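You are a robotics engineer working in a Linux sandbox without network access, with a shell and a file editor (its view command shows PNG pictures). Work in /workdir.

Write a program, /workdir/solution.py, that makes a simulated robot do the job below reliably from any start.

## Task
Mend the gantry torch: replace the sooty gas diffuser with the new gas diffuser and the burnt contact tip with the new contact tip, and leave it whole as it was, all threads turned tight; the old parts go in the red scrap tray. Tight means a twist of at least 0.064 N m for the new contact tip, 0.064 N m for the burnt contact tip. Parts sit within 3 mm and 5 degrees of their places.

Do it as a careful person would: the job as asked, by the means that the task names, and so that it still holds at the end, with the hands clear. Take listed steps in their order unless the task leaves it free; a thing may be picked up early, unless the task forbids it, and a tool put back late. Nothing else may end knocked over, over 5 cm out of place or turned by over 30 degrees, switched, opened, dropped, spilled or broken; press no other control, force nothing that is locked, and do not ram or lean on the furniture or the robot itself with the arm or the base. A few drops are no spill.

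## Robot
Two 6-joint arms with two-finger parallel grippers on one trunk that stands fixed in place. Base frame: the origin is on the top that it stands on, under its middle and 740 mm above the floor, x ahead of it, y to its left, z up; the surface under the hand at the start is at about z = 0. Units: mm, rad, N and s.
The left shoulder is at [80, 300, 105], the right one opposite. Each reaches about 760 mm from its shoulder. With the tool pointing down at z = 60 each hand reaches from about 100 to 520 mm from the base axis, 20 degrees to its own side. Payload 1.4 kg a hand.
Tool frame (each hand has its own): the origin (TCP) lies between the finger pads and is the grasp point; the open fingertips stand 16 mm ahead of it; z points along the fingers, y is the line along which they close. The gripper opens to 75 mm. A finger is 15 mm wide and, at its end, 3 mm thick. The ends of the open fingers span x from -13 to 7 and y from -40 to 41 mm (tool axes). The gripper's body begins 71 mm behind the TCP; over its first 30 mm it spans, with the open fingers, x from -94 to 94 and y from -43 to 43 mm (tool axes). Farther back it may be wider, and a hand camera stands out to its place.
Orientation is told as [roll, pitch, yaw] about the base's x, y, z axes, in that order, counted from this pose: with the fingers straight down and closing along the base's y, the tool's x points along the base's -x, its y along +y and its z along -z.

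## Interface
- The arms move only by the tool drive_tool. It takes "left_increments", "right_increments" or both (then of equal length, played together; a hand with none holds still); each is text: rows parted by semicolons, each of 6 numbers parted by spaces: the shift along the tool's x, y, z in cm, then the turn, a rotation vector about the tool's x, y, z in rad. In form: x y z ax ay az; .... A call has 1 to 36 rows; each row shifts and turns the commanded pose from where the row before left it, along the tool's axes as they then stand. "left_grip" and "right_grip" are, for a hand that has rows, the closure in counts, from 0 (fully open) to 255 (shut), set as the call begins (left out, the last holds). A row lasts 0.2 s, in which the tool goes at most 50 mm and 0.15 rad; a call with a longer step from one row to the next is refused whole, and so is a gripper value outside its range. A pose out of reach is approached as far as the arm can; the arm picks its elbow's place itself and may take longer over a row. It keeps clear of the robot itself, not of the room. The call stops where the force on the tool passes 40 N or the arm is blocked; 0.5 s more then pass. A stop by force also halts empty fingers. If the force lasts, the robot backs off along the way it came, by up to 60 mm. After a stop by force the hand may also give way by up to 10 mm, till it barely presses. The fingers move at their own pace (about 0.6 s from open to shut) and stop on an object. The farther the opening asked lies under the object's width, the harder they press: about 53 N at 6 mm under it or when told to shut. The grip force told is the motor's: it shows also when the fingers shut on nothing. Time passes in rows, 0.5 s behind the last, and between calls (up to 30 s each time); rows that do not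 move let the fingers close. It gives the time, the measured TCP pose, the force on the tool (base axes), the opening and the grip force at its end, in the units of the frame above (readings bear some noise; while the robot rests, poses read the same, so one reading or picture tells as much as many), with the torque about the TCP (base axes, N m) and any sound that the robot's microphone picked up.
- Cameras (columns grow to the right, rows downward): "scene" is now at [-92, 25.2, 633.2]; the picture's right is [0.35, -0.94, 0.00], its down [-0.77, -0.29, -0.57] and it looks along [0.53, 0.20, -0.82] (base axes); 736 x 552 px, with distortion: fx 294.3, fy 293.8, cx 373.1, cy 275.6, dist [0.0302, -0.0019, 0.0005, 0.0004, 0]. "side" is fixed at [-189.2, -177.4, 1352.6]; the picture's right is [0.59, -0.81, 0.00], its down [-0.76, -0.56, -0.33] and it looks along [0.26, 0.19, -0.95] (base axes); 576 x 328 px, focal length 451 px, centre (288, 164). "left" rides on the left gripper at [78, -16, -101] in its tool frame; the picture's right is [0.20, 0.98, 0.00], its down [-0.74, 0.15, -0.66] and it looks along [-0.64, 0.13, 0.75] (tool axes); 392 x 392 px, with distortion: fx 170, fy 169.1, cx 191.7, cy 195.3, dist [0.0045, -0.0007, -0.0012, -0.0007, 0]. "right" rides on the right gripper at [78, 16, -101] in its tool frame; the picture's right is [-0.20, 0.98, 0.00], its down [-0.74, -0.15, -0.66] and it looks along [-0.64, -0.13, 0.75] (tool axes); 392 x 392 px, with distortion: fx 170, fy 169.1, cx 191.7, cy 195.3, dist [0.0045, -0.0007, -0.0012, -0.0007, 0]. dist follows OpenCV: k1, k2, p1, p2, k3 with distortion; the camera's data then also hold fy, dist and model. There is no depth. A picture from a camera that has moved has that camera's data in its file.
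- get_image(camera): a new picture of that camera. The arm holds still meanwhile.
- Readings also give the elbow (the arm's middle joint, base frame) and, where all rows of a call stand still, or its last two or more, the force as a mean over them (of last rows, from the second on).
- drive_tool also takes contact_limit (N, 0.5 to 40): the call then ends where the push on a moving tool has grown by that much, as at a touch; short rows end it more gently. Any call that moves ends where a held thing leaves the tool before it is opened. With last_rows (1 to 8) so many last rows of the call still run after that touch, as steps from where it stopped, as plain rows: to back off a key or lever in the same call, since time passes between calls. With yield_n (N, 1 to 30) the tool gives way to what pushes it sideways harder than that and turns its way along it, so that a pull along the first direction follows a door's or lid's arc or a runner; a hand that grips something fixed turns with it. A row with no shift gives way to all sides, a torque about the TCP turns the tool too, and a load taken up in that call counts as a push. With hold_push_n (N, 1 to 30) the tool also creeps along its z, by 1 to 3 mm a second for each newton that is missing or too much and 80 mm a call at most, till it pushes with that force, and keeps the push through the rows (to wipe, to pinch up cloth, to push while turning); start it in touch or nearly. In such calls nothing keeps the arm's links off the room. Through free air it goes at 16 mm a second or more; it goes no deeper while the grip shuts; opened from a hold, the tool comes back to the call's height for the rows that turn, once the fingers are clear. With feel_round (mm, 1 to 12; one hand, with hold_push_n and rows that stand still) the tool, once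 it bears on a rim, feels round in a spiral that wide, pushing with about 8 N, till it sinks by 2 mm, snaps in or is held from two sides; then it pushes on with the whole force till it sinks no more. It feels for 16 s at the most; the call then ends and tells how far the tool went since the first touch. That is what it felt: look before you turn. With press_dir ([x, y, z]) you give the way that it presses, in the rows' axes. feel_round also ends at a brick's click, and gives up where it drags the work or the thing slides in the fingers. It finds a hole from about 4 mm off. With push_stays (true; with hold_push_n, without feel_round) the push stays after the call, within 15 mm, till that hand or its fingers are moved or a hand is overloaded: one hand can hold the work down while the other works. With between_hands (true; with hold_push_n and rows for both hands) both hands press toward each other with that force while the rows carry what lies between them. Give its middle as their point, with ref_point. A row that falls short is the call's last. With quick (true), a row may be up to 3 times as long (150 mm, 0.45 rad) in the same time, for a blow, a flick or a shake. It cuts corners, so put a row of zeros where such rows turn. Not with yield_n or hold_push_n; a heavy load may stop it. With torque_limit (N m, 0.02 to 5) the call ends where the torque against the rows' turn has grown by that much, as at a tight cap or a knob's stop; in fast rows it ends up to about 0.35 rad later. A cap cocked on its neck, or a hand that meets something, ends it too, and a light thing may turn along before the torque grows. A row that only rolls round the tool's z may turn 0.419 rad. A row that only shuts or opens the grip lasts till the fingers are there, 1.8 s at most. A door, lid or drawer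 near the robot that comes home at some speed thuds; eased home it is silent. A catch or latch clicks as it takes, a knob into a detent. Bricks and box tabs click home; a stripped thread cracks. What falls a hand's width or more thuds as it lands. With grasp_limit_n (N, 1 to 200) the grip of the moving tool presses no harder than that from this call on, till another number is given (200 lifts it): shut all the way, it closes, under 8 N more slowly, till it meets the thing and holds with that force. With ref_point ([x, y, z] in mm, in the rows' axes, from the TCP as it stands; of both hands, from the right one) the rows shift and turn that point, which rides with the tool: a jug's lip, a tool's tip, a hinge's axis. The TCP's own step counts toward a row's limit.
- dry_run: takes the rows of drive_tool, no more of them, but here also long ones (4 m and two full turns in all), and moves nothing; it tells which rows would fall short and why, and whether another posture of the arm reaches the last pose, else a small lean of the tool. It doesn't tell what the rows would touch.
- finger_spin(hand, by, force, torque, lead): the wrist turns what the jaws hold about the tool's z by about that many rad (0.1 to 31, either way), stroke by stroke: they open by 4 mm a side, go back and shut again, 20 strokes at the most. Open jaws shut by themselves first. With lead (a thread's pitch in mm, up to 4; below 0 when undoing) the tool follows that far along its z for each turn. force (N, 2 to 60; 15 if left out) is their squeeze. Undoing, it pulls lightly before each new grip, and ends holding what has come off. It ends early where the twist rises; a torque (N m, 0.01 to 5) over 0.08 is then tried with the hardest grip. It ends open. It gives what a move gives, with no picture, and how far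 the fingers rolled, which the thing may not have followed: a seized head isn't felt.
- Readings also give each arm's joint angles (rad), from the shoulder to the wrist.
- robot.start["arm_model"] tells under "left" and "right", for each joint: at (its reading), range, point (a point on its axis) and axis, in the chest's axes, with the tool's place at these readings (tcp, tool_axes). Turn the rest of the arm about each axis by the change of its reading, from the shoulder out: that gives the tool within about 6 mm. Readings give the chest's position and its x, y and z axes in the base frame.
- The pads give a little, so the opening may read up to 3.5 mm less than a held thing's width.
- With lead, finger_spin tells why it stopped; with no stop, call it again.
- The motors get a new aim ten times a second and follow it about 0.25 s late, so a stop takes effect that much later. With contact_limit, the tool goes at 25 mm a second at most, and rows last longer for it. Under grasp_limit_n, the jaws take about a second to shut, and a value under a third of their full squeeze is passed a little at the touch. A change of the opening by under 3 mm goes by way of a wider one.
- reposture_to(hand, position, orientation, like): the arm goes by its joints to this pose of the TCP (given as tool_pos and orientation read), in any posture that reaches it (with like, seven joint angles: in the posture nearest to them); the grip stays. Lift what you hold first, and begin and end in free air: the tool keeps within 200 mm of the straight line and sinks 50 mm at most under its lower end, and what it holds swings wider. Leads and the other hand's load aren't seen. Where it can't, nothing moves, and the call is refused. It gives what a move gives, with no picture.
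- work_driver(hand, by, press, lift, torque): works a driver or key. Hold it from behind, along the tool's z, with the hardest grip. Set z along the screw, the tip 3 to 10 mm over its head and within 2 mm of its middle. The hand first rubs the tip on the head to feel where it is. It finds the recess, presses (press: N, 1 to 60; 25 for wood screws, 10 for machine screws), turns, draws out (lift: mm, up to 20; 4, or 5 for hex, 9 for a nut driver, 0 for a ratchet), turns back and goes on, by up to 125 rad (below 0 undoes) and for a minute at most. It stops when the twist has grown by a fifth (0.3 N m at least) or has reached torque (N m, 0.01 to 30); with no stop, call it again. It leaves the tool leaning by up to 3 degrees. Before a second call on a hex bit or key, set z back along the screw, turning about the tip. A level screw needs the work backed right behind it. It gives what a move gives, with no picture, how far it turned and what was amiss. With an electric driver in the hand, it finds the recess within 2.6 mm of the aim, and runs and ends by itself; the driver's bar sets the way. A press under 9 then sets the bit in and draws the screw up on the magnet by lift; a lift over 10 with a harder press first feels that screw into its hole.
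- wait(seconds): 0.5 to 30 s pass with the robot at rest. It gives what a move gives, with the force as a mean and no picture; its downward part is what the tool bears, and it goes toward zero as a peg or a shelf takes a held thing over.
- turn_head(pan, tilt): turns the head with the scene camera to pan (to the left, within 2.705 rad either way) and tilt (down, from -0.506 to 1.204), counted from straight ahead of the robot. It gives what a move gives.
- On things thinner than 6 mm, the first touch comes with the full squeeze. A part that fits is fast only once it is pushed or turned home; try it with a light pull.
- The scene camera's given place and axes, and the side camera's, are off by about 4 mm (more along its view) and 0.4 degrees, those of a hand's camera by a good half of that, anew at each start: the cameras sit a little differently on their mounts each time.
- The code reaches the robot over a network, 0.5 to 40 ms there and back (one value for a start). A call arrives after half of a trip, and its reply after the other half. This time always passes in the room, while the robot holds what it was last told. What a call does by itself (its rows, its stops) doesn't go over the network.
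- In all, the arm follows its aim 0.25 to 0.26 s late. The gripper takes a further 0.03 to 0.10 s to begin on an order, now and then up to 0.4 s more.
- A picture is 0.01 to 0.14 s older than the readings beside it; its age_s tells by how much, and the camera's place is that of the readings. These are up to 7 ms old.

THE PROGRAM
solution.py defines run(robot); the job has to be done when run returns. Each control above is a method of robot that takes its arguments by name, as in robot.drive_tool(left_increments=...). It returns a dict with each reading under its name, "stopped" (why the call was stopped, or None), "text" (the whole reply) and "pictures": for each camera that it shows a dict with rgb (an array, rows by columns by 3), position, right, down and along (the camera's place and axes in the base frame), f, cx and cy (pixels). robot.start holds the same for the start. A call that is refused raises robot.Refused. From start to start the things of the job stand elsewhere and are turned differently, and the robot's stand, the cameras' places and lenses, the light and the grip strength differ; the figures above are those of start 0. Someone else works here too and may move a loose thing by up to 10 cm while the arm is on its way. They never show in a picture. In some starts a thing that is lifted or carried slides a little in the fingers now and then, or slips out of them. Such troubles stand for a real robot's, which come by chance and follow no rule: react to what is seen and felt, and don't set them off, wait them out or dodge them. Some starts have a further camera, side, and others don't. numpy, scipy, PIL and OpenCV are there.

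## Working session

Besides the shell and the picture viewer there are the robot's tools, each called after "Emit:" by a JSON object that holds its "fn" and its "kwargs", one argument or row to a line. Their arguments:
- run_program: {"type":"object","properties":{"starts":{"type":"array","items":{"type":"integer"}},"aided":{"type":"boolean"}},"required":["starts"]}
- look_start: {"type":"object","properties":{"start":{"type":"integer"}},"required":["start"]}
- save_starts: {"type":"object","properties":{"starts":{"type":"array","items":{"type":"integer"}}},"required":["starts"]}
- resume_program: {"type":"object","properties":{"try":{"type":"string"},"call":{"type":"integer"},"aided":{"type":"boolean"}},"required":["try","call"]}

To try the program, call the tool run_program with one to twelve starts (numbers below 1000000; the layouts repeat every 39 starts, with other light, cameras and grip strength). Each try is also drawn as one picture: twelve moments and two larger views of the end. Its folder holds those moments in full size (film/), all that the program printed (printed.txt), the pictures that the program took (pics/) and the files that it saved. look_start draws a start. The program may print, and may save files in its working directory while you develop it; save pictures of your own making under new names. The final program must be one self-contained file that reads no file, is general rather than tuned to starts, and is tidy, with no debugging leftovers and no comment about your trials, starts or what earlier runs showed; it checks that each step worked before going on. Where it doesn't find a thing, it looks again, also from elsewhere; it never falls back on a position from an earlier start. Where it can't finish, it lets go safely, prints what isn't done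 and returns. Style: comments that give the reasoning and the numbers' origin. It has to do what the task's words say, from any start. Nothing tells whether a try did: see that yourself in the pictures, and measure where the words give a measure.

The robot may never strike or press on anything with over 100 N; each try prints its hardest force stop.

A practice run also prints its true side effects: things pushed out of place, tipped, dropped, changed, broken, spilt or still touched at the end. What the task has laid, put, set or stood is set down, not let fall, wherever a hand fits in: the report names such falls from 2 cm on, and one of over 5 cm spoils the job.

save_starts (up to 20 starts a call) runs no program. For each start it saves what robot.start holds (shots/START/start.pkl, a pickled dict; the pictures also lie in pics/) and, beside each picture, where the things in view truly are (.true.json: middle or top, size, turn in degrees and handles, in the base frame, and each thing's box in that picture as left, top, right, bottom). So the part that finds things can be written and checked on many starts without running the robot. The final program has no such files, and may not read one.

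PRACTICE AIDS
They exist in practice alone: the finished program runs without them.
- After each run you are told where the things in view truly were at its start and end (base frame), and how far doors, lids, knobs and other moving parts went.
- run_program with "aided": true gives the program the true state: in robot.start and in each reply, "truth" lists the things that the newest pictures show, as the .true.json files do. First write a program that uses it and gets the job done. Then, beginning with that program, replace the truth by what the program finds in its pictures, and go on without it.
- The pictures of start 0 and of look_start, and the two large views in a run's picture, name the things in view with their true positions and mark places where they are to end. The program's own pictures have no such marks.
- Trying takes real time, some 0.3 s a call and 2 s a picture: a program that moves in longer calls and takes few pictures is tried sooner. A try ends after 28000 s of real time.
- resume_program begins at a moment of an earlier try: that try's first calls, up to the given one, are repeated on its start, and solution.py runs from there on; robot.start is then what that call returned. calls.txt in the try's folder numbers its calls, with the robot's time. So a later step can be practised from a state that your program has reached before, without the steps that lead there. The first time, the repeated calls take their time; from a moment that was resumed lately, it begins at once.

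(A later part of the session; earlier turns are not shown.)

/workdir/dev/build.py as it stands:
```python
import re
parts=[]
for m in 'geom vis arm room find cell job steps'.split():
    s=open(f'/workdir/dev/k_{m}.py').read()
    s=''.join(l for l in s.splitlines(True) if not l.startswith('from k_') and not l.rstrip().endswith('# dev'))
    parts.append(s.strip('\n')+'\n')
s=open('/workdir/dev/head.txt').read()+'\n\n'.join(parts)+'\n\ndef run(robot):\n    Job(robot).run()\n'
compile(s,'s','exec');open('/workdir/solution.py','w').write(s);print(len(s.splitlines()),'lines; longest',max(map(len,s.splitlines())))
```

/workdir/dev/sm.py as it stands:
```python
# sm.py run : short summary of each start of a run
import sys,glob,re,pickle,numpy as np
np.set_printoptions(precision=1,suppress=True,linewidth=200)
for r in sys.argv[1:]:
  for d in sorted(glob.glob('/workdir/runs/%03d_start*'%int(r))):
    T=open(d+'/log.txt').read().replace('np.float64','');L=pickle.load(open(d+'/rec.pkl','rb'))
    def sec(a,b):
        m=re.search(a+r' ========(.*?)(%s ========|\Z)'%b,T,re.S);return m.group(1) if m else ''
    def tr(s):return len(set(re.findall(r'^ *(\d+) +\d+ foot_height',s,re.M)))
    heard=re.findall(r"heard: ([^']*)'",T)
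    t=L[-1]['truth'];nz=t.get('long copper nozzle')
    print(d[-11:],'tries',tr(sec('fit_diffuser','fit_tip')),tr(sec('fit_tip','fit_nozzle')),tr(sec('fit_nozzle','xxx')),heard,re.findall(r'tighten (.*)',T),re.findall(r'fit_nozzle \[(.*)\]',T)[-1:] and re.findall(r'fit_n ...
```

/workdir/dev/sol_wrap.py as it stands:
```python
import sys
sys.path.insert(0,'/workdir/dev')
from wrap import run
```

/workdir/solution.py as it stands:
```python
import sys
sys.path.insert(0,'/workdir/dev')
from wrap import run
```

Emit:
{"fn": "run_program", "kwargs": {
  "starts": [116,117,118,119,120,121,122,123,124,125,126,127],
  "aided": true
}}

```text
start 116: the program ran to its end; ended at 1029 s after 450 calls; force stops 0; side effects: none; picture: runs/050_start116/film.png
truly, at the start (base frame, mm): new gas diffuser middle [64.0, 69.0, 10.0], turned -158.0 degrees; new contact tip middle [108.0, 24.0, 23.0], turned 23.0 degrees; long copper nozzle middle [230.0, 60.0, 103.0], turned -90.0 degrees; scrap top [220.0, 360.0, 4.0], turned -90.0 degrees; leaflet middle [439.0, 231.0, 133.0], turned -78.0 degrees; red scrap tray middle [220.0, 360.0, 16.0], turned -90.0 degrees
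truly, at the end (base frame, mm): new gas diffuser middle [230.0, 60.0, 89.0], turned -82.0 degrees; new contact tip middle [230.0, 60.0, 117.0], turned -6.0 degrees; long copper nozzle middle [230.0, 60.0, 103.0], turned -90.0 degrees; sooty gas diffuser middle [222.0, 331.0, 14.0], turned 38.0 degrees; burnt contact tip middle [218.0, 386.0, 27.0], turned 87.0 degrees; scrap top [220.0, 360.0, 4.0], turned -90.0 degrees; red scrap tray middle [220.0, 360.0, 16.0], turned -90.0 degrees; leaflet middle [439.0, 231.0, 133.0], turned -78.0 degrees
The torch is mended.
calls 450 pics 50 time 1027.2 cpu 98

start 117: the program ran to its end; ended at 1029 s after 465 calls; force stops 0; side effects: none; picture: runs/050_start117/film.png
truly, at the start (base frame, mm): new gas diffuser middle [242.0, -202.0, 10.0], turned 155.0 degrees; new contact tip middle [310.0, -40.0, 23.0], turned -57.0 degrees; long copper nozzle middle [280.0, 60.0, 103.0], turned -90.0 degrees; burnt contact tip middle [280.0, 60.0, 117.0], turned -90.0 degrees; scrap top [270.0, 360.0, 4.0], turned -90.0 degrees; red scrap tray middle [270.0, 360.0, 16.0], turned -90.0 degrees; leaflet middle [486.0, 87.0, 133.0], turned -86.0 degrees
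truly, at the end (base frame, mm): new gas diffuser middle [280.0, 60.0, 89.0], turned 153.0 degrees; new contact tip middle [280.0, 60.0, 117.0], turned -58.0 degrees; long copper nozzle middle [280.0, 60.0, 103.0], turned -89.0 degrees; sooty gas diffuser middle [270.0, 331.0, 14.0], turned -30.0 degrees; burnt contact tip middle [270.0, 388.0, 27.0], turned 14.0 degrees; scrap top [270.0, 360.0, 4.0], turned -90.0 degrees; red scrap tray middle [270.0, 360.0, 16.0], turned -90.0 degrees; leaflet middle [486.0, 87.0, 133.0], turned -86.0 degrees
The torch is mended.
calls 465 pics 48 time 1027.0 cpu 88

start 118: the program ran to its end; ended at 1124 s after 495 calls; force stops 0; side effects: none; picture: runs/050_start118/film.png
truly, at the start (base frame, mm): new gas diffuser middle [172.0, -250.0, 10.0], turned -123.0 degrees; new contact tip middle [305.0, -321.0, 6.0], turned -100.0 degrees; long copper nozzle middle [230.0, -90.0, 103.0], turned -90.0 degrees; burnt contact tip middle [230.0, -90.0, 117.0], turned -90.0 degrees; scrap top [220.0, 210.0, 4.0], turned -90.0 degrees; leaflet middle [454.0, -131.0, 133.0], turned -100.0 degrees; red scrap tray middle [220.0, 210.0, 16.0], turned -90.0 degrees
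truly, at the end (base frame, mm): new gas diffuser middle [230.0, -90.0, 89.0], turned -62.0 degrees; new contact tip middle [230.0, -90.0, 117.0], turned 134.0 degrees; long copper nozzle middle [230.0, -90.0, 103.0], turned -90.0 degrees; sooty gas diffuser middle [222.0, 241.0, 14.0], turned -105.0 degrees; burnt contact tip middle [226.0, 185.0, 27.0], turned -106.0 degrees; scrap top [220.0, 210.0, 4.0], turned -90.0 degrees; red scrap tray middle [220.0, 210.0, 16.0], turned -90.0 degrees; leaflet middle [454.0, -131.0, 133.0], turned -100.0 degrees
The torch is mended.
calls 495 pics 50 time 1122.4 cpu 105

start 119: the program ran to its end; ended at 1172 s after 518 calls; force stops 0; side effects: none; picture: runs/050_start119/film.png
truly, at the start (base frame, mm): new gas diffuser middle [110.0, -150.0, 10.0], turned 92.0 degrees; long copper nozzle middle [280.0, -40.0, 103.0], turned -90.0 degrees; scrap top [270.0, 260.0, 4.0], turned -90.0 degrees; red scrap tray middle [270.0, 260.0, 16.0], turned -90.0 degrees; leaflet middle [491.0, 82.0, 133.0], turned -96.0 degrees
truly, at the end (base frame, mm): new gas diffuser middle [280.0, -40.0, 89.0], turned 108.0 degrees; new contact tip middle [280.0, -40.0, 117.0], turned 36.0 degrees; long copper nozzle middle [280.0, -40.0, 103.0], turned -90.0 degrees; sooty gas diffuser middle [276.0, 293.0, 14.0], turned -90.0 degrees; burnt contact tip middle [273.0, 231.0, 27.0], turned 16.0 degrees; scrap top [273.0, 259.0, 4.0], turned -90.0 degrees; red scrap tray middle [273.0, 259.0, 16.0], turned -90.0 degrees; leaflet middle [491.0, 82.0, 133.0], turned -96.0 degrees
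The torch is mended.
calls 518 pics 53 time 1170.3 cpu 91

start 120: the program ran to its end; ended at 1083 s after 485 calls; force stops 0; side effects: none; picture: runs/050_start120/film.png
truly, at the start (base frame, mm): new gas diffuser middle [437.0, -233.0, 10.0], turned -138.0 degrees; new contact tip middle [328.0, -123.0, 23.0], turned 144.0 degrees; long copper nozzle middle [280.0, -40.0, 103.0], turned -90.0 degrees; scrap top [270.0, 260.0, 4.0], turned -90.0 degrees; red scrap tray middle [270.0, 260.0, 16.0], turned -90.0 degrees; leaflet middle [448.0, 128.0, 133.0], turned -86.0 degrees
truly, at the end (base frame, mm): new gas diffuser middle [280.0, -40.0, 89.0], turned 179.0 degrees; new contact tip middle [280.0, -40.0, 117.0], turned 158.0 degrees; long copper nozzle middle [279.0, -41.0, 104.0], turned -90.0 degrees; sooty gas diffuser middle [273.0, 290.0, 14.0], turned -75.0 degrees; burnt contact tip middle [272.0, 231.0, 27.0], turned 0.0 degrees; scrap top [272.0, 259.0, 4.0], turned -90.0 degrees; red scrap tray middle [272.0, 259.0, 16.0], turned -90.0 degrees; leaflet middle [448.0, 128.0, 133.0], turned -86.0 degrees
The torch is mended.
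calls 485 pics 48 time 1081.2 cpu 86

start 121: the program ran to its end; ended at 1122 s after 498 calls; force stops 0; side effects: none; picture: runs/050_start121/film.png
truly, at the start (base frame, mm): new gas diffuser middle [200.0, -356.0, 10.0], turned -46.0 degrees; new contact tip middle [169.0, -131.0, 6.0], turned -56.0 degrees; long copper nozzle middle [280.0, -140.0, 103.0], turned -90.0 degrees; scrap top [270.0, 160.0, 4.0], turned -90.0 degrees; red scrap tray middle [270.0, 160.0, 16.0], turned -90.0 degrees; leaflet middle [464.0, -97.0, 133.0], turned -94.0 degrees
truly, at the end (base frame, mm): new gas diffuser middle [280.0, -140.0, 89.0], turned -47.0 degrees; new contact tip middle [280.0, -140.0, 117.0], turned -90.0 degrees; long copper nozzle middle [279.0, -140.0, 103.0], turned -90.0 degrees; sooty gas diffuser middle [274.0, 159.0, 14.0], turned -61.0 degrees; burnt contact tip middle [274.0, 129.0, 27.0], turned -1.0 degrees; scrap top [270.0, 160.0, 4.0], turned -90.0 degrees; red scrap tray middle [270.0, 160.0, 16.0], turned -90.0 degrees; leaflet middle [464.0, -97.0, 133.0], turned -94.0 degrees
The torch is mended.
calls 498 pics 51 time 1120.5 cpu 99

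start 122: the program ran to its end; ended at 1172 s after 534 calls; force stops 0; side effects: none; picture: runs/050_start122/film.png
truly, at the start (base frame, mm): new gas diffuser middle [109.0, -81.0, 10.0], turned 78.0 degrees; new contact tip middle [139.0, -212.0, 23.0], turned 144.0 degrees; long copper nozzle middle [180.0, -140.0, 103.0], turned -90.0 degrees; burnt contact tip middle [180.0, -140.0, 117.0], turned -90.0 degrees; scrap top [170.0, 160.0, 4.0], turned -90.0 degrees; leaflet middle [417.0, -142.0, 133.0], turned -88.0 degrees; red scrap tray middle [170.0, 160.0, 16.0], turned -90.0 degrees
truly, at the end (base frame, mm): new gas diffuser middle [180.0, -140.0, 89.0], turned 99.0 degrees; new contact tip middle [180.0, -140.0, 117.0], turned -156.0 degrees; long copper nozzle middle [180.0, -140.0, 103.0], turned -92.0 degrees; sooty gas diffuser middle [172.0, 190.0, 14.0], turned -18.0 degrees; burnt contact tip middle [171.0, 126.0, 27.0], turned -105.0 degrees; scrap top [170.0, 160.0, 4.0], turned -90.0 degrees; red scrap tray middle [170.0, 160.0, 16.0], turned -90.0 degrees; leaflet middle [417.0, -142.0, 133.0], turned -88.0 degrees
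The torch is mended.
calls 534 pics 52 time 1170.6 cpu 99

start 123: the program ran to its end; ended at 1003 s after 453 calls; force stops 0; side effects: none; picture: runs/050_start123/film.png
truly, at the start (base frame, mm): new gas diffuser middle [153.0, -72.0, 10.0], turned -24.0 degrees; new contact tip middle [283.0, -249.0, 23.0], turned -56.0 degrees; long copper nozzle middle [280.0, -140.0, 103.0], turned -90.0 degrees; scrap top [270.0, 160.0, 4.0], turned -90.0 degrees; red scrap tray middle [270.0, 160.0, 16.0], turned -90.0 degrees; leaflet middle [512.0, 4.0, 133.0], turned -105.0 degrees
truly, at the end (base frame, mm): new gas diffuser middle [280.0, -140.0, 89.0], turned -53.0 degrees; new contact tip middle [280.0, -140.0, 117.0], turned -38.0 degrees; long copper nozzle middle [280.0, -140.0, 103.0], turned -90.0 degrees; sooty gas diffuser middle [271.0, 161.0, 14.0], turned -45.0 degrees; burnt contact tip middle [269.0, 129.0, 27.0], turned -1.0 degrees; scrap top [270.0, 160.0, 4.0], turned -90.0 degrees; red scrap tray middle [270.0, 160.0, 16.0], turned -90.0 degrees
The torch is mended.
calls 453 pics 48 time 1000.3 cpu 81

start 124: the program ran to its end; ended at 1078 s after 479 calls; force stops 0; side effects: none; picture: runs/050_start124/film.png
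truly, at the start (base frame, mm): new gas diffuser middle [307.0, -144.0, 10.0], turned 17.0 degrees; new contact tip middle [205.0, -191.0, 23.0], turned -125.0 degrees; long copper nozzle middle [280.0, -40.0, 103.0], turned -90.0 degrees; burnt contact tip middle [280.0, -40.0, 117.0], turned -90.0 degrees; scrap top [270.0, 260.0, 4.0], turned -90.0 degrees; red scrap tray middle [270.0, 260.0, 16.0], turned -90.0 degrees; leaflet middle [515.0, -33.0, 133.0], turned -89.0 degrees
truly, at the end (base frame, mm): new gas diffuser middle [280.0, -40.0, 89.0], turned 29.0 degrees; new contact tip middle [280.0, -40.0, 117.0], turned -105.0 degrees; long copper nozzle middle [281.0, -39.0, 104.0], turned -93.0 degrees; sooty gas diffuser middle [273.0, 290.0, 14.0], turned -90.0 degrees; burnt contact tip middle [272.0, 231.0, 27.0], turned 25.0 degrees; scrap top [272.0, 259.0, 4.0], turned -90.0 degrees; red scrap tray middle [272.0, 259.0, 16.0], turned -90.0 degrees
The torch is mended.
calls 479 pics 48 time 1075.5 cpu 88

start 125: the program ran to its end; ended at 1053 s after 470 calls; force stops 0; side effects: none; picture: runs/050_start125/film.png
truly, at the start (base frame, mm): new gas diffuser middle [223.0, -197.0, 10.0], turned 116.0 degrees; new contact tip middle [354.0, -201.0, 6.0], turned 83.0 degrees; long copper nozzle middle [280.0, 10.0, 103.0], turned -90.0 degrees; burnt contact tip middle [280.0, 10.0, 117.0], turned -90.0 degrees; scrap top [270.0, 310.0, 4.0], turned -90.0 degrees; red scrap tray middle [270.0, 310.0, 16.0], turned -90.0 degrees; leaflet middle [497.0, 66.0, 133.0], turned -78.0 degrees
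truly, at the end (base frame, mm): new gas diffuser middle [280.0, 10.0, 89.0], turned 152.0 degrees; new contact tip middle [280.0, 10.0, 117.0], turned 120.0 degrees; long copper nozzle middle [280.0, 10.0, 103.0], turned -90.0 degrees; sooty gas diffuser middle [272.0, 282.0, 14.0], turned -30.0 degrees; burnt contact tip middle [269.0, 342.0, 27.0], turned 30.0 degrees; scrap top [272.0, 310.0, 4.0], turned -90.0 degrees; red scrap tray middle [272.0, 310.0, 16.0], turned -90.0 degrees
The torch is mended.
calls 470 pics 48 time 1050.8 cpu 84

start 126: the program ran to its end; ended at 1062 s after 476 calls; force stops 0; side effects: none; picture: runs/050_start126/film.png
truly, at the start (base frame, mm): new gas diffuser middle [112.0, -119.0, 10.0], turned -53.0 degrees; new contact tip middle [290.0, -189.0, 23.0], turned -83.0 degrees; long copper nozzle middle [280.0, -40.0, 103.0], turned -90.0 degrees; scrap top [270.0, 260.0, 4.0], turned -90.0 degrees; red scrap tray middle [270.0, 260.0, 16.0], turned -90.0 degrees; leaflet middle [512.0, 71.0, 133.0], turned -75.0 degrees
truly, at the end (base frame, mm): new gas diffuser middle [280.0, -40.0, 89.0], turned -39.0 degrees; new contact tip middle [280.0, -40.0, 117.0], turned -124.0 degrees; long copper nozzle middle [280.0, -40.0, 103.0], turned -90.0 degrees; sooty gas diffuser middle [275.0, 288.0, 14.0], turned -76.0 degrees; burnt contact tip middle [269.0, 231.0, 27.0], turned 8.0 degrees; scrap top [274.0, 258.0, 4.0], turned -90.0 degrees; red scrap tray middle [274.0, 258.0, 16.0], turned -90.0 degrees
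The torch is mended.
calls 476 pics 48 time 1060.4 cpu 81

start 127: the program ran to its end; ended at 1162 s after 549 calls; force stops 0; side effects: none; picture: runs/050_start127/film.png
truly, at the start (base frame, mm): new gas diffuser middle [346.0, 76.0, 10.0], turned 73.0 degrees; new contact tip middle [256.0, -132.0, 23.0], turned 15.0 degrees; long copper nozzle middle [280.0, -40.0, 103.0], turned -90.0 degrees; scrap top [270.0, 260.0, 4.0], turned -90.0 degrees; red scrap tray middle [270.0, 260.0, 16.0], turned -90.0 degrees; leaflet middle [520.0, 88.0, 133.0], turned -93.0 degrees
truly, at the end (base frame, mm): new gas diffuser middle [280.0, -40.0, 89.0], turned 60.0 degrees; new contact tip middle [280.0, -40.0, 117.0], turned 31.0 degrees; long copper nozzle middle [280.0, -40.0, 103.0], turned -90.0 degrees; sooty gas diffuser middle [267.0, 292.0, 14.0], turned -89.0 degrees; burnt contact tip middle [264.0, 233.0, 27.0], turned -75.0 degrees; scrap top [270.0, 260.0, 4.0], turned -90.0 degrees; red scrap tray middle [270.0, 260.0, 16.0], turned -90.0 degrees
The torch is mended.
calls 549 pics 50 time 1160.1 cpu 81
```

```bash
cd /workdir/dev; python3 sm.py 50; grep -h holder_bare ../runs/050*/log.txt; python3 build.py; cp ../solution.py solution_v4.py; wc -l ../solution.py; grep -n "dev$\|self\.cool" ../solution.py
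```

```text
50_start116 tries 2 1 2 ['pop', 'snap'] ['[(0.25)] friction 0.04'] -0.1 (-90.0, 0) [] oor 0 dry 0 settle 1
50_start117 tries 4 1 2 ['pop', 'snap'] ['[0.1, 0.18] friction 0.03'] -1.1 (-89.0, 1) [] oor 0 dry 0 settle 1
50_start118 tries 2 1 3 ['pop', 'snap'] ['[0.06, 0.03, 0.22] friction 0.03'] -0.3 (-90.0, 0) [] oor 0 dry 0 settle 2
50_start119 tries 2 3 2 ['pop', 'snap'] ['[(0.13), (0.17), (0.06), (0.01), (0.18)] friction 0.03'] 0.8 (-90.0, 0) [] oor 0 dry 0 settle 5
50_start120 tries 2 1 2 ['pop', 'snap'] ['[0.19] friction 0.03'] -0.1 (-90.0, 2) [] oor 0 dry 0 settle 6
50_start121 tries 3 1 3 ['pop', 'snap'] ['[0.03, 0.19] friction 0.03'] 0.2 (-90.0, 1) [] oor 0 dry 0 settle 4
50_start122 tries 2 1 3 ['pop', 'snap'] ['[0.13, 0.08, 0.02, 0.23] friction 0.03'] -0.5 (-92.0, 0) ['the new gas diffuser lies otherwise than it seemed'] oor 0 dry 4 settle 2
50_start123 tries 2 1 2 ['pop', 'snap'] ['[0.15, 0.1, 0.0, -0.01, 0.2] friction 0.03'] 0.2 (-90.0, 0) [] oor 0 dry 0 settle 2
50_start124 tries 2 5 2 ['pop', 'snap'] ['[0.09, 0.06, 0.21] friction 0.03'] 0.2 (-93.0, 2) [] oor 0 dry 0 settle 1
50_start125 tries 4 1 3 ['pop', 'snap'] ['[(0.06), (0.18)] friction 0.04'] -1. (-90.0, 1) [] oor 0 dry 0 settle 3
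50_start126 tries 2 1 2 ['pop', 'snap'] ['[0.21] friction 0.03'] -0.3 (-90.0, 0) [] oor 0 dry 0 settle 2
50_start127 tries 2 1 2 ['pop', 'snap'] ['[0.04, 0.22] friction 0.03'] -0.4 (-90.0, 1) [] oor 0 dry 0 settle 1
  45  116 holder_bare False 0.30
  45  110 holder_bare False 0.29
  45  113 holder_bare False 0.39
  63  160 holder_bare False 0.36
  50  122 holder_bare False 0.36
  44  106 holder_bare False 0.36
  46  113 holder_bare False 0.30
  44  106 holder_bare False 0.31
  45  110 holder_bare False 0.36
  48  111 holder_bare False 0.26
  43  107 holder_bare False 0.34
  49  115 holder_bare False 0.35
2211 lines; longest 126
2211 ../solution.py
```

Emit:
{"fn": "run_program", "kwargs": {
  "starts": [128,129,130,131,132,133,134,135,136,137,138,139]
}}

```text
start 128: the program ran to its end; ended at 1076 s after 478 calls; force stops 0; side effects: none; picture: runs/051_start128/film.png
truly, at the start (base frame, mm): new gas diffuser middle [147.0, 128.0, 10.0], turned 130.0 degrees; new contact tip middle [188.0, 23.0, 31.0], turned 29.0 degrees; long copper nozzle middle [230.0, 60.0, 103.0], turned -90.0 degrees; burnt contact tip middle [230.0, 60.0, 117.0], turned -90.0 degrees; scrap top [220.0, 360.0, 4.0], turned -90.0 degrees; red scrap tray middle [220.0, 360.0, 16.0], turned -90.0 degrees; leaflet middle [433.0, 59.0, 133.0], turned -79.0 degrees
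truly, at the end (base frame, mm): new gas diffuser middle [230.0, 60.0, 89.0], turned 115.0 degrees; new contact tip middle [230.0, 60.0, 117.0], turned 78.0 degrees; long copper nozzle middle [230.0, 60.0, 103.0], turned -90.0 degrees; sooty gas diffuser middle [220.0, 333.0, 14.0], turned 27.0 degrees; burnt contact tip middle [218.0, 391.0, 27.0], turned -27.0 degrees; scrap top [220.0, 360.0, 4.0], turned -90.0 degrees; red scrap tray middle [220.0, 360.0, 16.0], turned -90.0 degrees; leaflet middle [433.0, 59.0, 133.0], turned -79.0 degrees
The torch is mended.

start 129: the program ran to its end; ended at 1189 s after 521 calls; force stops 0; side effects: none; picture: runs/051_start129/film.png
truly, at the start (base frame, mm): new gas diffuser middle [91.0, -148.0, 10.0], turned 175.0 degrees; new contact tip middle [176.0, -408.0, 23.0], turned 4.0 degrees; long copper nozzle middle [230.0, -140.0, 103.0], turned -90.0 degrees; scrap top [220.0, 160.0, 4.0], turned -90.0 degrees; leaflet middle [459.0, -160.0, 133.0], turned -85.0 degrees; red scrap tray middle [220.0, 160.0, 16.0], turned -90.0 degrees
truly, at the end (base frame, mm): new contact tip middle [230.0, -140.0, 117.0], turned 44.0 degrees; long copper nozzle middle [230.0, -140.0, 103.0], turned -90.0 degrees; sooty gas diffuser middle [234.0, 158.0, 14.0], turned -61.0 degrees; burnt contact tip middle [254.0, 137.0, 10.0], turned -30.0 degrees; scrap top [221.0, 160.0, 4.0], turned -90.0 degrees; red scrap tray middle [221.0, 160.0, 16.0], turned -90.0 degrees; leaflet middle [459.0, -160.0, 133.0], turned -85.0 degrees
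The torch is mended.

start 130: the program ran to its end; ended at 1138 s after 504 calls; force stops 0; side effects: none; picture: runs/051_start130/film.png
truly, at the start (base frame, mm): new gas diffuser middle [184.0, 42.0, 10.0], turned 38.0 degrees; new contact tip middle [304.0, -172.0, 23.0], turned -103.0 degrees; long copper nozzle middle [280.0, -40.0, 103.0], turned -90.0 degrees; scrap top [270.0, 260.0, 4.0], turned -90.0 degrees; red scrap tray middle [270.0, 260.0, 16.0], turned -90.0 degrees; leaflet middle [474.0, -77.0, 133.0], turned -87.0 degrees
truly, at the end (base frame, mm): new gas diffuser middle [280.0, -40.0, 89.0], turned 30.0 degrees; new contact tip middle [280.0, -40.0, 117.0], turned -87.0 degrees; long copper nozzle middle [280.0, -40.0, 103.0], turned -90.0 degrees; sooty gas diffuser middle [270.0, 231.0, 14.0], turned -31.0 degrees; burnt contact tip middle [267.0, 290.0, 27.0], turned 31.0 degrees; scrap top [270.0, 260.0, 4.0], turned -90.0 degrees; red scrap tray middle [270.0, 260.0, 16.0], turned -90.0 degrees; leaflet middle [474.0, -77.0, 133.0], turned -87.0 degrees
Trouble in the step 'fit the new gas diffuser': the new gas diffuser is no longer there
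The torch is mended.

start 131: the program ran to its end; ended at 1006 s after 439 calls; force stops 0; side effects: none; picture: runs/051_start131/film.png
truly, at the start (base frame, mm): new gas diffuser middle [251.0, -267.0, 10.0], turned -85.0 degrees; new contact tip middle [126.0, -146.0, 23.0], turned 2.0 degrees; long copper nozzle middle [280.0, -40.0, 103.0], turned -90.0 degrees; burnt contact tip middle [280.0, -40.0, 117.0], turned -90.0 degrees; scrap top [270.0, 260.0, 4.0], turned -90.0 degrees; red scrap tray middle [270.0, 260.0, 16.0], turned -90.0 degrees; leaflet middle [494.0, -65.0, 133.0], turned -105.0 degrees
truly, at the end (base frame, mm): new gas diffuser middle [280.0, -40.0, 89.0], turned -98.0 degrees; new contact tip middle [280.0, -40.0, 117.0], turned 25.0 degrees; long copper nozzle middle [280.0, -40.0, 103.0], turned -91.0 degrees; sooty gas diffuser middle [273.0, 232.0, 14.0], turned -29.0 degrees; burnt contact tip middle [270.0, 290.0, 27.0], turned 27.0 degrees; scrap top [270.0, 260.0, 4.0], turned -90.0 degrees; red scrap tray middle [270.0, 260.0, 16.0], turned -90.0 degrees; leaflet middle [494.0, -65.0, 133.0], turned -105.0 degrees
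The torch is mended.

start 132: the program ran to its end; ended at 1077 s after 480 calls; force stops 0; side effects: none; picture: runs/051_start132/film.png
truly, at the start (base frame, mm): new gas diffuser middle [158.0, -36.0, 10.0], turned 58.0 degrees; new contact tip middle [379.0, -206.0, 23.0], turned -18.0 degrees; long copper nozzle middle [280.0, -40.0, 103.0], turned -90.0 degrees; scrap top [270.0, 260.0, 4.0], turned -90.0 degrees; red scrap tray middle [270.0, 260.0, 16.0], turned -90.0 degrees; leaflet middle [514.0, 21.0, 133.0], turned -94.0 degrees
truly, at the end (base frame, mm): new gas diffuser middle [280.0, -40.0, 89.0], turned 68.0 degrees; new contact tip middle [280.0, -40.0, 117.0], turned 11.0 degrees; long copper nozzle middle [280.0, -40.0, 103.0], turned -90.0 degrees; sooty gas diffuser middle [274.0, 293.0, 14.0], turned -89.0 degrees; burnt contact tip middle [271.0, 232.0, 27.0], turned 22.0 degrees; scrap top [272.0, 259.0, 4.0], turned -90.0 degrees; red scrap tray middle [272.0, 259.0, 16.0], turned -90.0 degrees
The torch is mended.

start 133: the program ran to its end; ended at 970 s after 419 calls; force stops 0; side effects: none; picture: runs/051_start133/film.png
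truly, at the start (base frame, mm): new gas diffuser middle [189.0, -250.0, 10.0], turned -127.0 degrees; new contact tip middle [140.0, -201.0, 23.0], turned -16.0 degrees; long copper nozzle middle [230.0, -140.0, 103.0], turned -90.0 degrees; scrap top [220.0, 160.0, 4.0], turned -90.0 degrees; red scrap tray middle [220.0, 160.0, 16.0], turned -90.0 degrees; leaflet middle [459.0, -74.0, 133.0], turned -91.0 degrees
truly, at the end (base frame, mm): new gas diffuser middle [230.0, -140.0, 89.0], turned -53.0 degrees; new contact tip middle [230.0, -140.0, 117.0], turned 31.0 degrees; long copper nozzle middle [230.0, -140.0, 103.0], turned -91.0 degrees; sooty gas diffuser middle [221.0, 162.0, 14.0], turned -28.0 degrees; burnt contact tip middle [220.0, 129.0, 27.0], turned -120.0 degrees; scrap top [220.0, 160.0, 4.0], turned -90.0 degrees; red scrap tray middle [220.0, 160.0, 16.0], turned -90.0 degrees; leaflet middle [459.0, -74.0, 133.0], turned -91.0 degrees
The torch is mended.

start 134: the program ran to its end; ended at 1028 s after 447 calls; force stops 0; side effects: none; picture: runs/051_start134/film.png
truly, at the start (base frame, mm): new gas diffuser middle [246.0, -266.0, 10.0], turned 17.0 degrees; new contact tip middle [245.0, -183.0, 23.0], turned -164.0 degrees; long copper nozzle middle [280.0, -90.0, 103.0], turned -90.0 degrees; scrap top [270.0, 210.0, 4.0], turned -90.0 degrees; red scrap tray middle [270.0, 210.0, 16.0], turned -90.0 degrees; leaflet middle [460.0, 33.0, 133.0], turned -94.0 degrees
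truly, at the end (base frame, mm): new gas diffuser middle [280.0, -90.0, 89.0], turned 0.0 degrees; long copper nozzle middle [279.0, -90.0, 103.0], turned -90.0 degrees; sooty gas diffuser middle [276.0, 243.0, 14.0], turned -29.0 degrees; burnt contact tip middle [270.0, 179.0, 27.0], turned -105.0 degrees; scrap top [271.0, 211.0, 4.0], turned -90.0 degrees; red scrap tray middle [271.0, 211.0, 16.0], turned -90.0 degrees
The torch is mended.

start 135: the program ran to its end; ended at 1013 s after 446 calls; force stops 0; side effects: none; picture: runs/051_start135/film.png
truly, at the start (base frame, mm): new gas diffuser middle [147.0, 19.0, 10.0], turned -36.0 degrees; new contact tip middle [186.0, -28.0, 23.0], turned -94.0 degrees; long copper nozzle middle [280.0, -90.0, 103.0], turned -90.0 degrees; scrap top [270.0, 210.0, 4.0], turned -90.0 degrees; red scrap tray middle [270.0, 210.0, 16.0], turned -90.0 degrees; leaflet middle [500.0, 43.0, 133.0], turned -78.0 degrees
truly, at the end (base frame, mm): new gas diffuser middle [280.0, -90.0, 89.0], turned -64.0 degrees; long copper nozzle middle [279.0, -90.0, 103.0], turned -90.0 degrees; sooty gas diffuser middle [270.0, 242.0, 14.0], turned -32.0 degrees; burnt contact tip middle [274.0, 182.0, 27.0], turned -120.0 degrees; scrap top [270.0, 210.0, 4.0], turned -90.0 degrees; red scrap tray middle [270.0, 210.0, 16.0], turned -90.0 degrees
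The torch is mended.

start 136: the program ran to its end; ended at 1229 s after 575 calls; force stops 0; side effects: none; picture: runs/051_start136/film.png
truly, at the start (base frame, mm): new gas diffuser middle [227.0, -189.0, 10.0], turned 94.0 degrees; new contact tip middle [246.0, -114.0, 23.0], turned -51.0 degrees; long copper nozzle middle [280.0, -40.0, 103.0], turned -90.0 degrees; scrap top [270.0, 260.0, 4.0], turned -90.0 degrees; red scrap tray middle [270.0, 260.0, 16.0], turned -90.0 degrees; leaflet middle [482.0, 84.0, 133.0], turned -78.0 degrees
truly, at the end (base frame, mm): new gas diffuser middle [280.0, -40.0, 89.0], turned 139.0 degrees; new contact tip middle [280.0, -40.0, 117.0], turned -38.0 degrees; long copper nozzle middle [281.0, -39.0, 103.0], turned -87.0 degrees; sooty gas diffuser middle [269.0, 291.0, 14.0], turned -89.0 degrees; burnt contact tip middle [271.0, 233.0, 27.0], turned -15.0 degrees; scrap top [270.0, 260.0, 4.0], turned -90.0 degrees; red scrap tray middle [270.0, 260.0, 16.0], turned -90.0 degrees; leaflet middle [482.0, 84.0, 133.0], turned -78.0 degrees
The torch is mended.

start 137: the program ran to its end; ended at 980 s after 433 calls; force stops 0; side effects: none; picture: runs/051_start137/film.png
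truly, at the start (base frame, mm): new gas diffuser middle [260.0, -217.0, 10.0], turned 142.0 degrees; new contact tip middle [366.0, -35.0, 23.0], turned 51.0 degrees; long copper nozzle middle [280.0, -140.0, 103.0], turned -90.0 degrees; scrap top [270.0, 160.0, 4.0], turned -90.0 degrees; red scrap tray middle [270.0, 160.0, 16.0], turned -90.0 degrees; leaflet middle [507.0, -99.0, 133.0], turned -87.0 degrees
truly, at the end (base frame, mm): new gas diffuser middle [280.0, -140.0, 89.0], turned 157.0 degrees; new contact tip middle [280.0, -140.0, 117.0], turned -11.0 degrees; long copper nozzle middle [280.0, -140.0, 103.0], turned -90.0 degrees; sooty gas diffuser middle [274.0, 159.0, 14.0], turned -45.0 degrees; burnt contact tip middle [273.0, 131.0, 27.0], turned 0.0 degrees; scrap top [270.0, 161.0, 4.0], turned -90.0 degrees; red scrap tray middle [270.0, 161.0, 16.0], turned -90.0 degrees; leaflet middle [507.0, -99.0, 133.0], turned -87.0 degrees
The torch is mended.

start 138: the program ran to its end; ended at 1120 s after 502 calls; force stops 0; side effects: none; picture: runs/051_start138/film.png
truly, at the start (base frame, mm): new gas diffuser middle [147.0, 83.0, 10.0], turned 8.0 degrees; new contact tip middle [347.0, -121.0, 23.0], turned 115.0 degrees; long copper nozzle middle [280.0, 10.0, 103.0], turned -90.0 degrees; burnt contact tip middle [280.0, 10.0, 117.0], turned -90.0 degrees; scrap top [270.0, 310.0, 4.0], turned -90.0 degrees; red scrap tray middle [270.0, 310.0, 16.0], turned -90.0 degrees; leaflet middle [503.0, 37.0, 133.0], turned -83.0 degrees
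truly, at the end (base frame, mm): new gas diffuser middle [280.0, 10.0, 89.0], turned 23.0 degrees; new contact tip middle [280.0, 10.0, 117.0], turned 134.0 degrees; long copper nozzle middle [281.0, 10.0, 103.0], turned -87.0 degrees; sooty gas diffuser middle [271.0, 280.0, 14.0], turned -12.0 degrees; burnt contact tip middle [270.0, 343.0, 27.0], turned 48.0 degrees; scrap top [270.0, 310.0, 4.0], turned -90.0 degrees; red scrap tray middle [270.0, 310.0, 16.0], turned -90.0 degrees
The torch is mended.

start 139: the program ran to its end; ended at 1040 s after 471 calls; force stops 0; side effects: none; picture: runs/051_start139/film.png
truly, at the start (base frame, mm): new gas diffuser middle [152.0, -9.0, 10.0], turned 5.0 degrees; new contact tip middle [116.0, -100.0, 23.0], turned -72.0 degrees; long copper nozzle middle [280.0, 60.0, 103.0], turned -90.0 degrees; scrap top [270.0, 360.0, 4.0], turned -90.0 degrees; red scrap tray middle [270.0, 360.0, 16.0], turned -90.0 degrees; leaflet middle [530.0, 123.0, 133.0], turned -103.0 degrees
truly, at the end (base frame, mm): new gas diffuser middle [280.0, 60.0, 89.0], turned 34.0 degrees; new contact tip middle [280.0, 60.0, 117.0], turned -77.0 degrees; long copper nozzle middle [281.0, 59.0, 104.0], turned -90.0 degrees; sooty gas diffuser middle [271.0, 331.0, 14.0], turned -1.0 degrees; burnt contact tip middle [269.0, 390.0, 27.0], turned 15.0 degrees; scrap top [270.0, 360.0, 4.0], turned -90.0 degrees; red scrap tray middle [270.0, 360.0, 16.0], turned -90.0 degrees; leaflet middle [530.0, 123.0, 133.0], turned -103.0 degrees
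The torch is mended.
```

View /workdir/runs/051_start129/film.png

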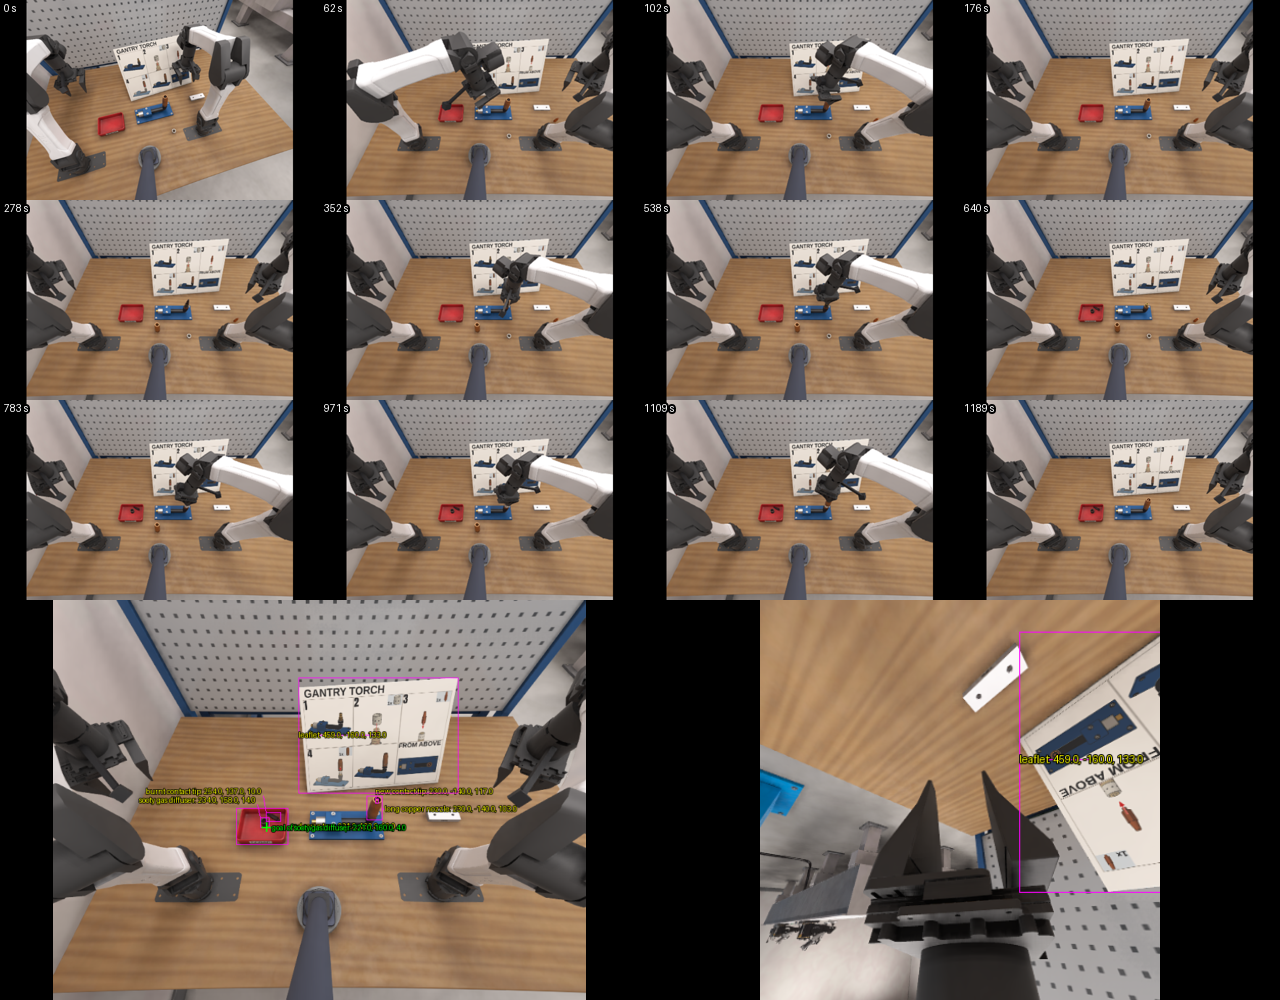

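```bash
cd /workdir/runs; for s in 129 134 135; do ls 051_start$s/pics | grep png | tr '\n' ' '; echo; done; tail -5 051_start129/calls.txt | cut -c1-300
```

```text
000_left.png 000_right.png 000_scene.png 000_side.png 010_scene.png 014_right.png 018_right.png 023_right.png 030_left.png 034_left.png 038_left.png 042_scene.png 046_right.png 050_right.png 057_left.png 061_left.png 069_right.png 075_right.png 081_right.png 087_left.png 093_left.png 099_left.png 105_right.png 108_right.png 112_scene.png 116_right.png 122_right.png 126_right.png 136_scene.png 137_scene.png 142_right.png 174_right.png 215_right.png 263_right.png 269_right.png 274_scene.png 278_right.png 293_right.png 299_right.png 304_scene.png 309_right.png 311_right.png 323_right.png 325_right.png 335_right.png 338_scene.png 342_right.png 344_right.png 354_right.png 357_right.png 375_right.png 406_right.png 430_right.png 470_right.png 498_right.png 501_scene.png 506_right.png 508_right.png 519_right.png 521_right.png 555_right.png 569_right.png 572_scene.png 573_scene.png 
000_left.png 000_right.png 000_scene.png 000_side.png 010_scene.png 014_right.png 018_right.png 023_right.png 031_left.png 035_left.png 040_left.png 044_scene.png 050_right.png 059_right.png 063_right.png 074_scene.png 075_scene.png 081_right.png 115_right.png 154_right.png 197_right.png 203_right.png 208_scene.png 213_left.png 228_left.png 235_left.png 238_scene.png 242_right.png 244_right.png 252_right.png 254_right.png 267_right.png 271_scene.png 275_right.png 277_right.png 283_right.png 286_right.png 305_right.png 340_right.png 366_right.png 407_right.png 427_right.png 431_scene.png 436_right.png 438_right.png 445_right.png 447_right.png 484_right.png 494_right.png 497_scene.png 498_scene.png 
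000_left.png 000_right.png 000_scene.png 000_side.png 010_scene.png 014_right.png 018_right.png 023_right.png 031_left.png 035_left.png 039_left.png 043_scene.png 049_right.png 057_right.png 061_right.png 071_scene.png 072_scene.png 078_right.png 116_right.png 151_right.png 192_right.png 199_right.png 202_scene.png 206_left.png 221_left.png 228_left.png 231_scene.png 236_right.png 238_right.png 246_right.png 248_right.png 269_right.png 272_scene.png 277_right.png 279_right.png 291_right.png 293_right.png 311_right.png 344_right.png 374_right.png 420_right.png 441_right.png 444_scene.png 448_right.png 450_right.png 457_right.png 459_right.png 479_right.png 491_right.png 494_scene.png 495_scene.png 
517 1180.7 s get_image
518 1181.1 s dry_run
519 1187.3 s drive_tool
520 1187.3 s get_image
521 1189.3 s get_image
```

```bash
cd /workdir/runs; python3 - <<'EOF'
import cv2,numpy as np
P=[('129','498_right'),('134','427_right'),('135','441_right'),('129','573_scene'),('134','498_scene'),('135','495_scene')]
T=[]
for s,n in P:
    im=cv2.imread(f'051_start{s}/pics/{n}.png')
    im=im[110:290,90:270] if 'right' in n else im[190:400,210:520]
    T.append(cv2.resize(im,(450,450 if 'right' in n else 305),interpolation=cv2.INTER_CUBIC))
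cv2.imwrite('/workdir/pics/s.png',np.vstack([np.hstack(T[:3]),np.hstack(T[3:])]))
EOF
```

```text
(no output)
```

View /workdir/pics/s.png

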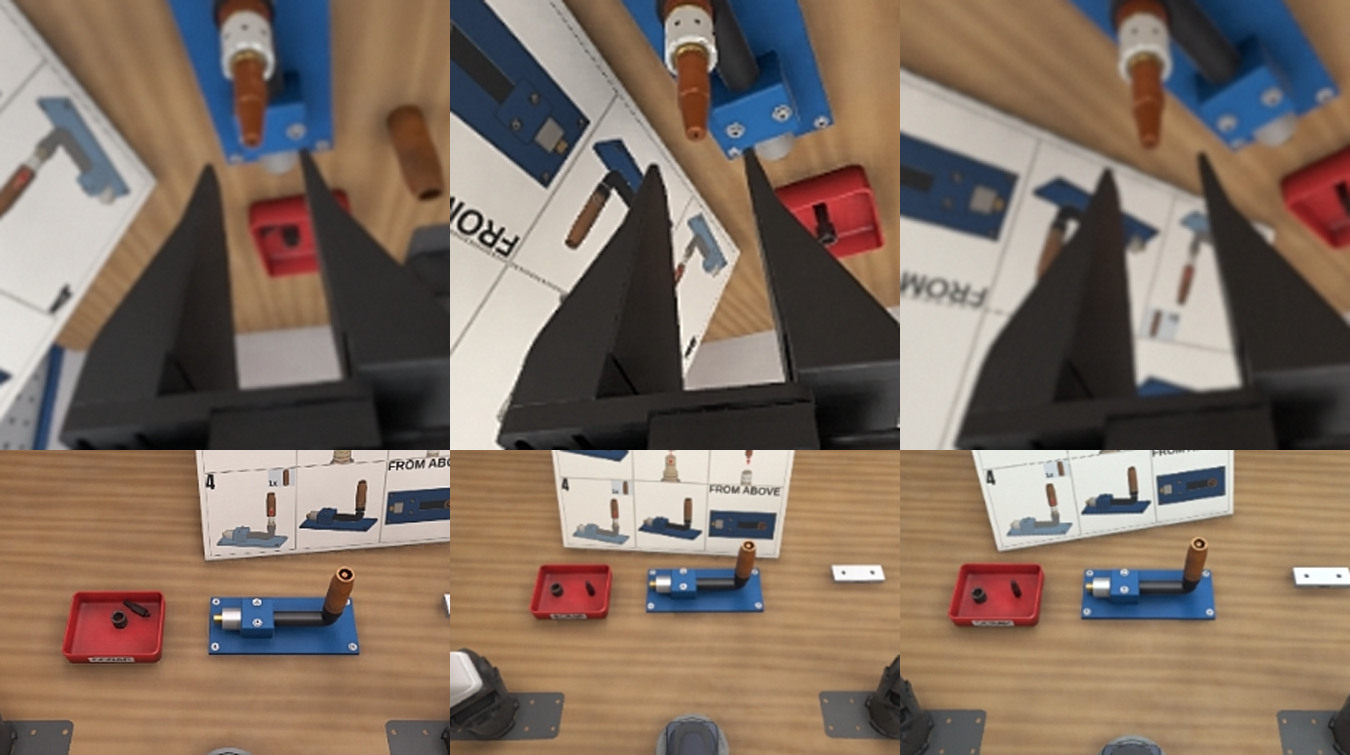

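```bash
cd /workdir/dev; cp sol_wrap.py ../solution.py
```

```text
(no output)
```

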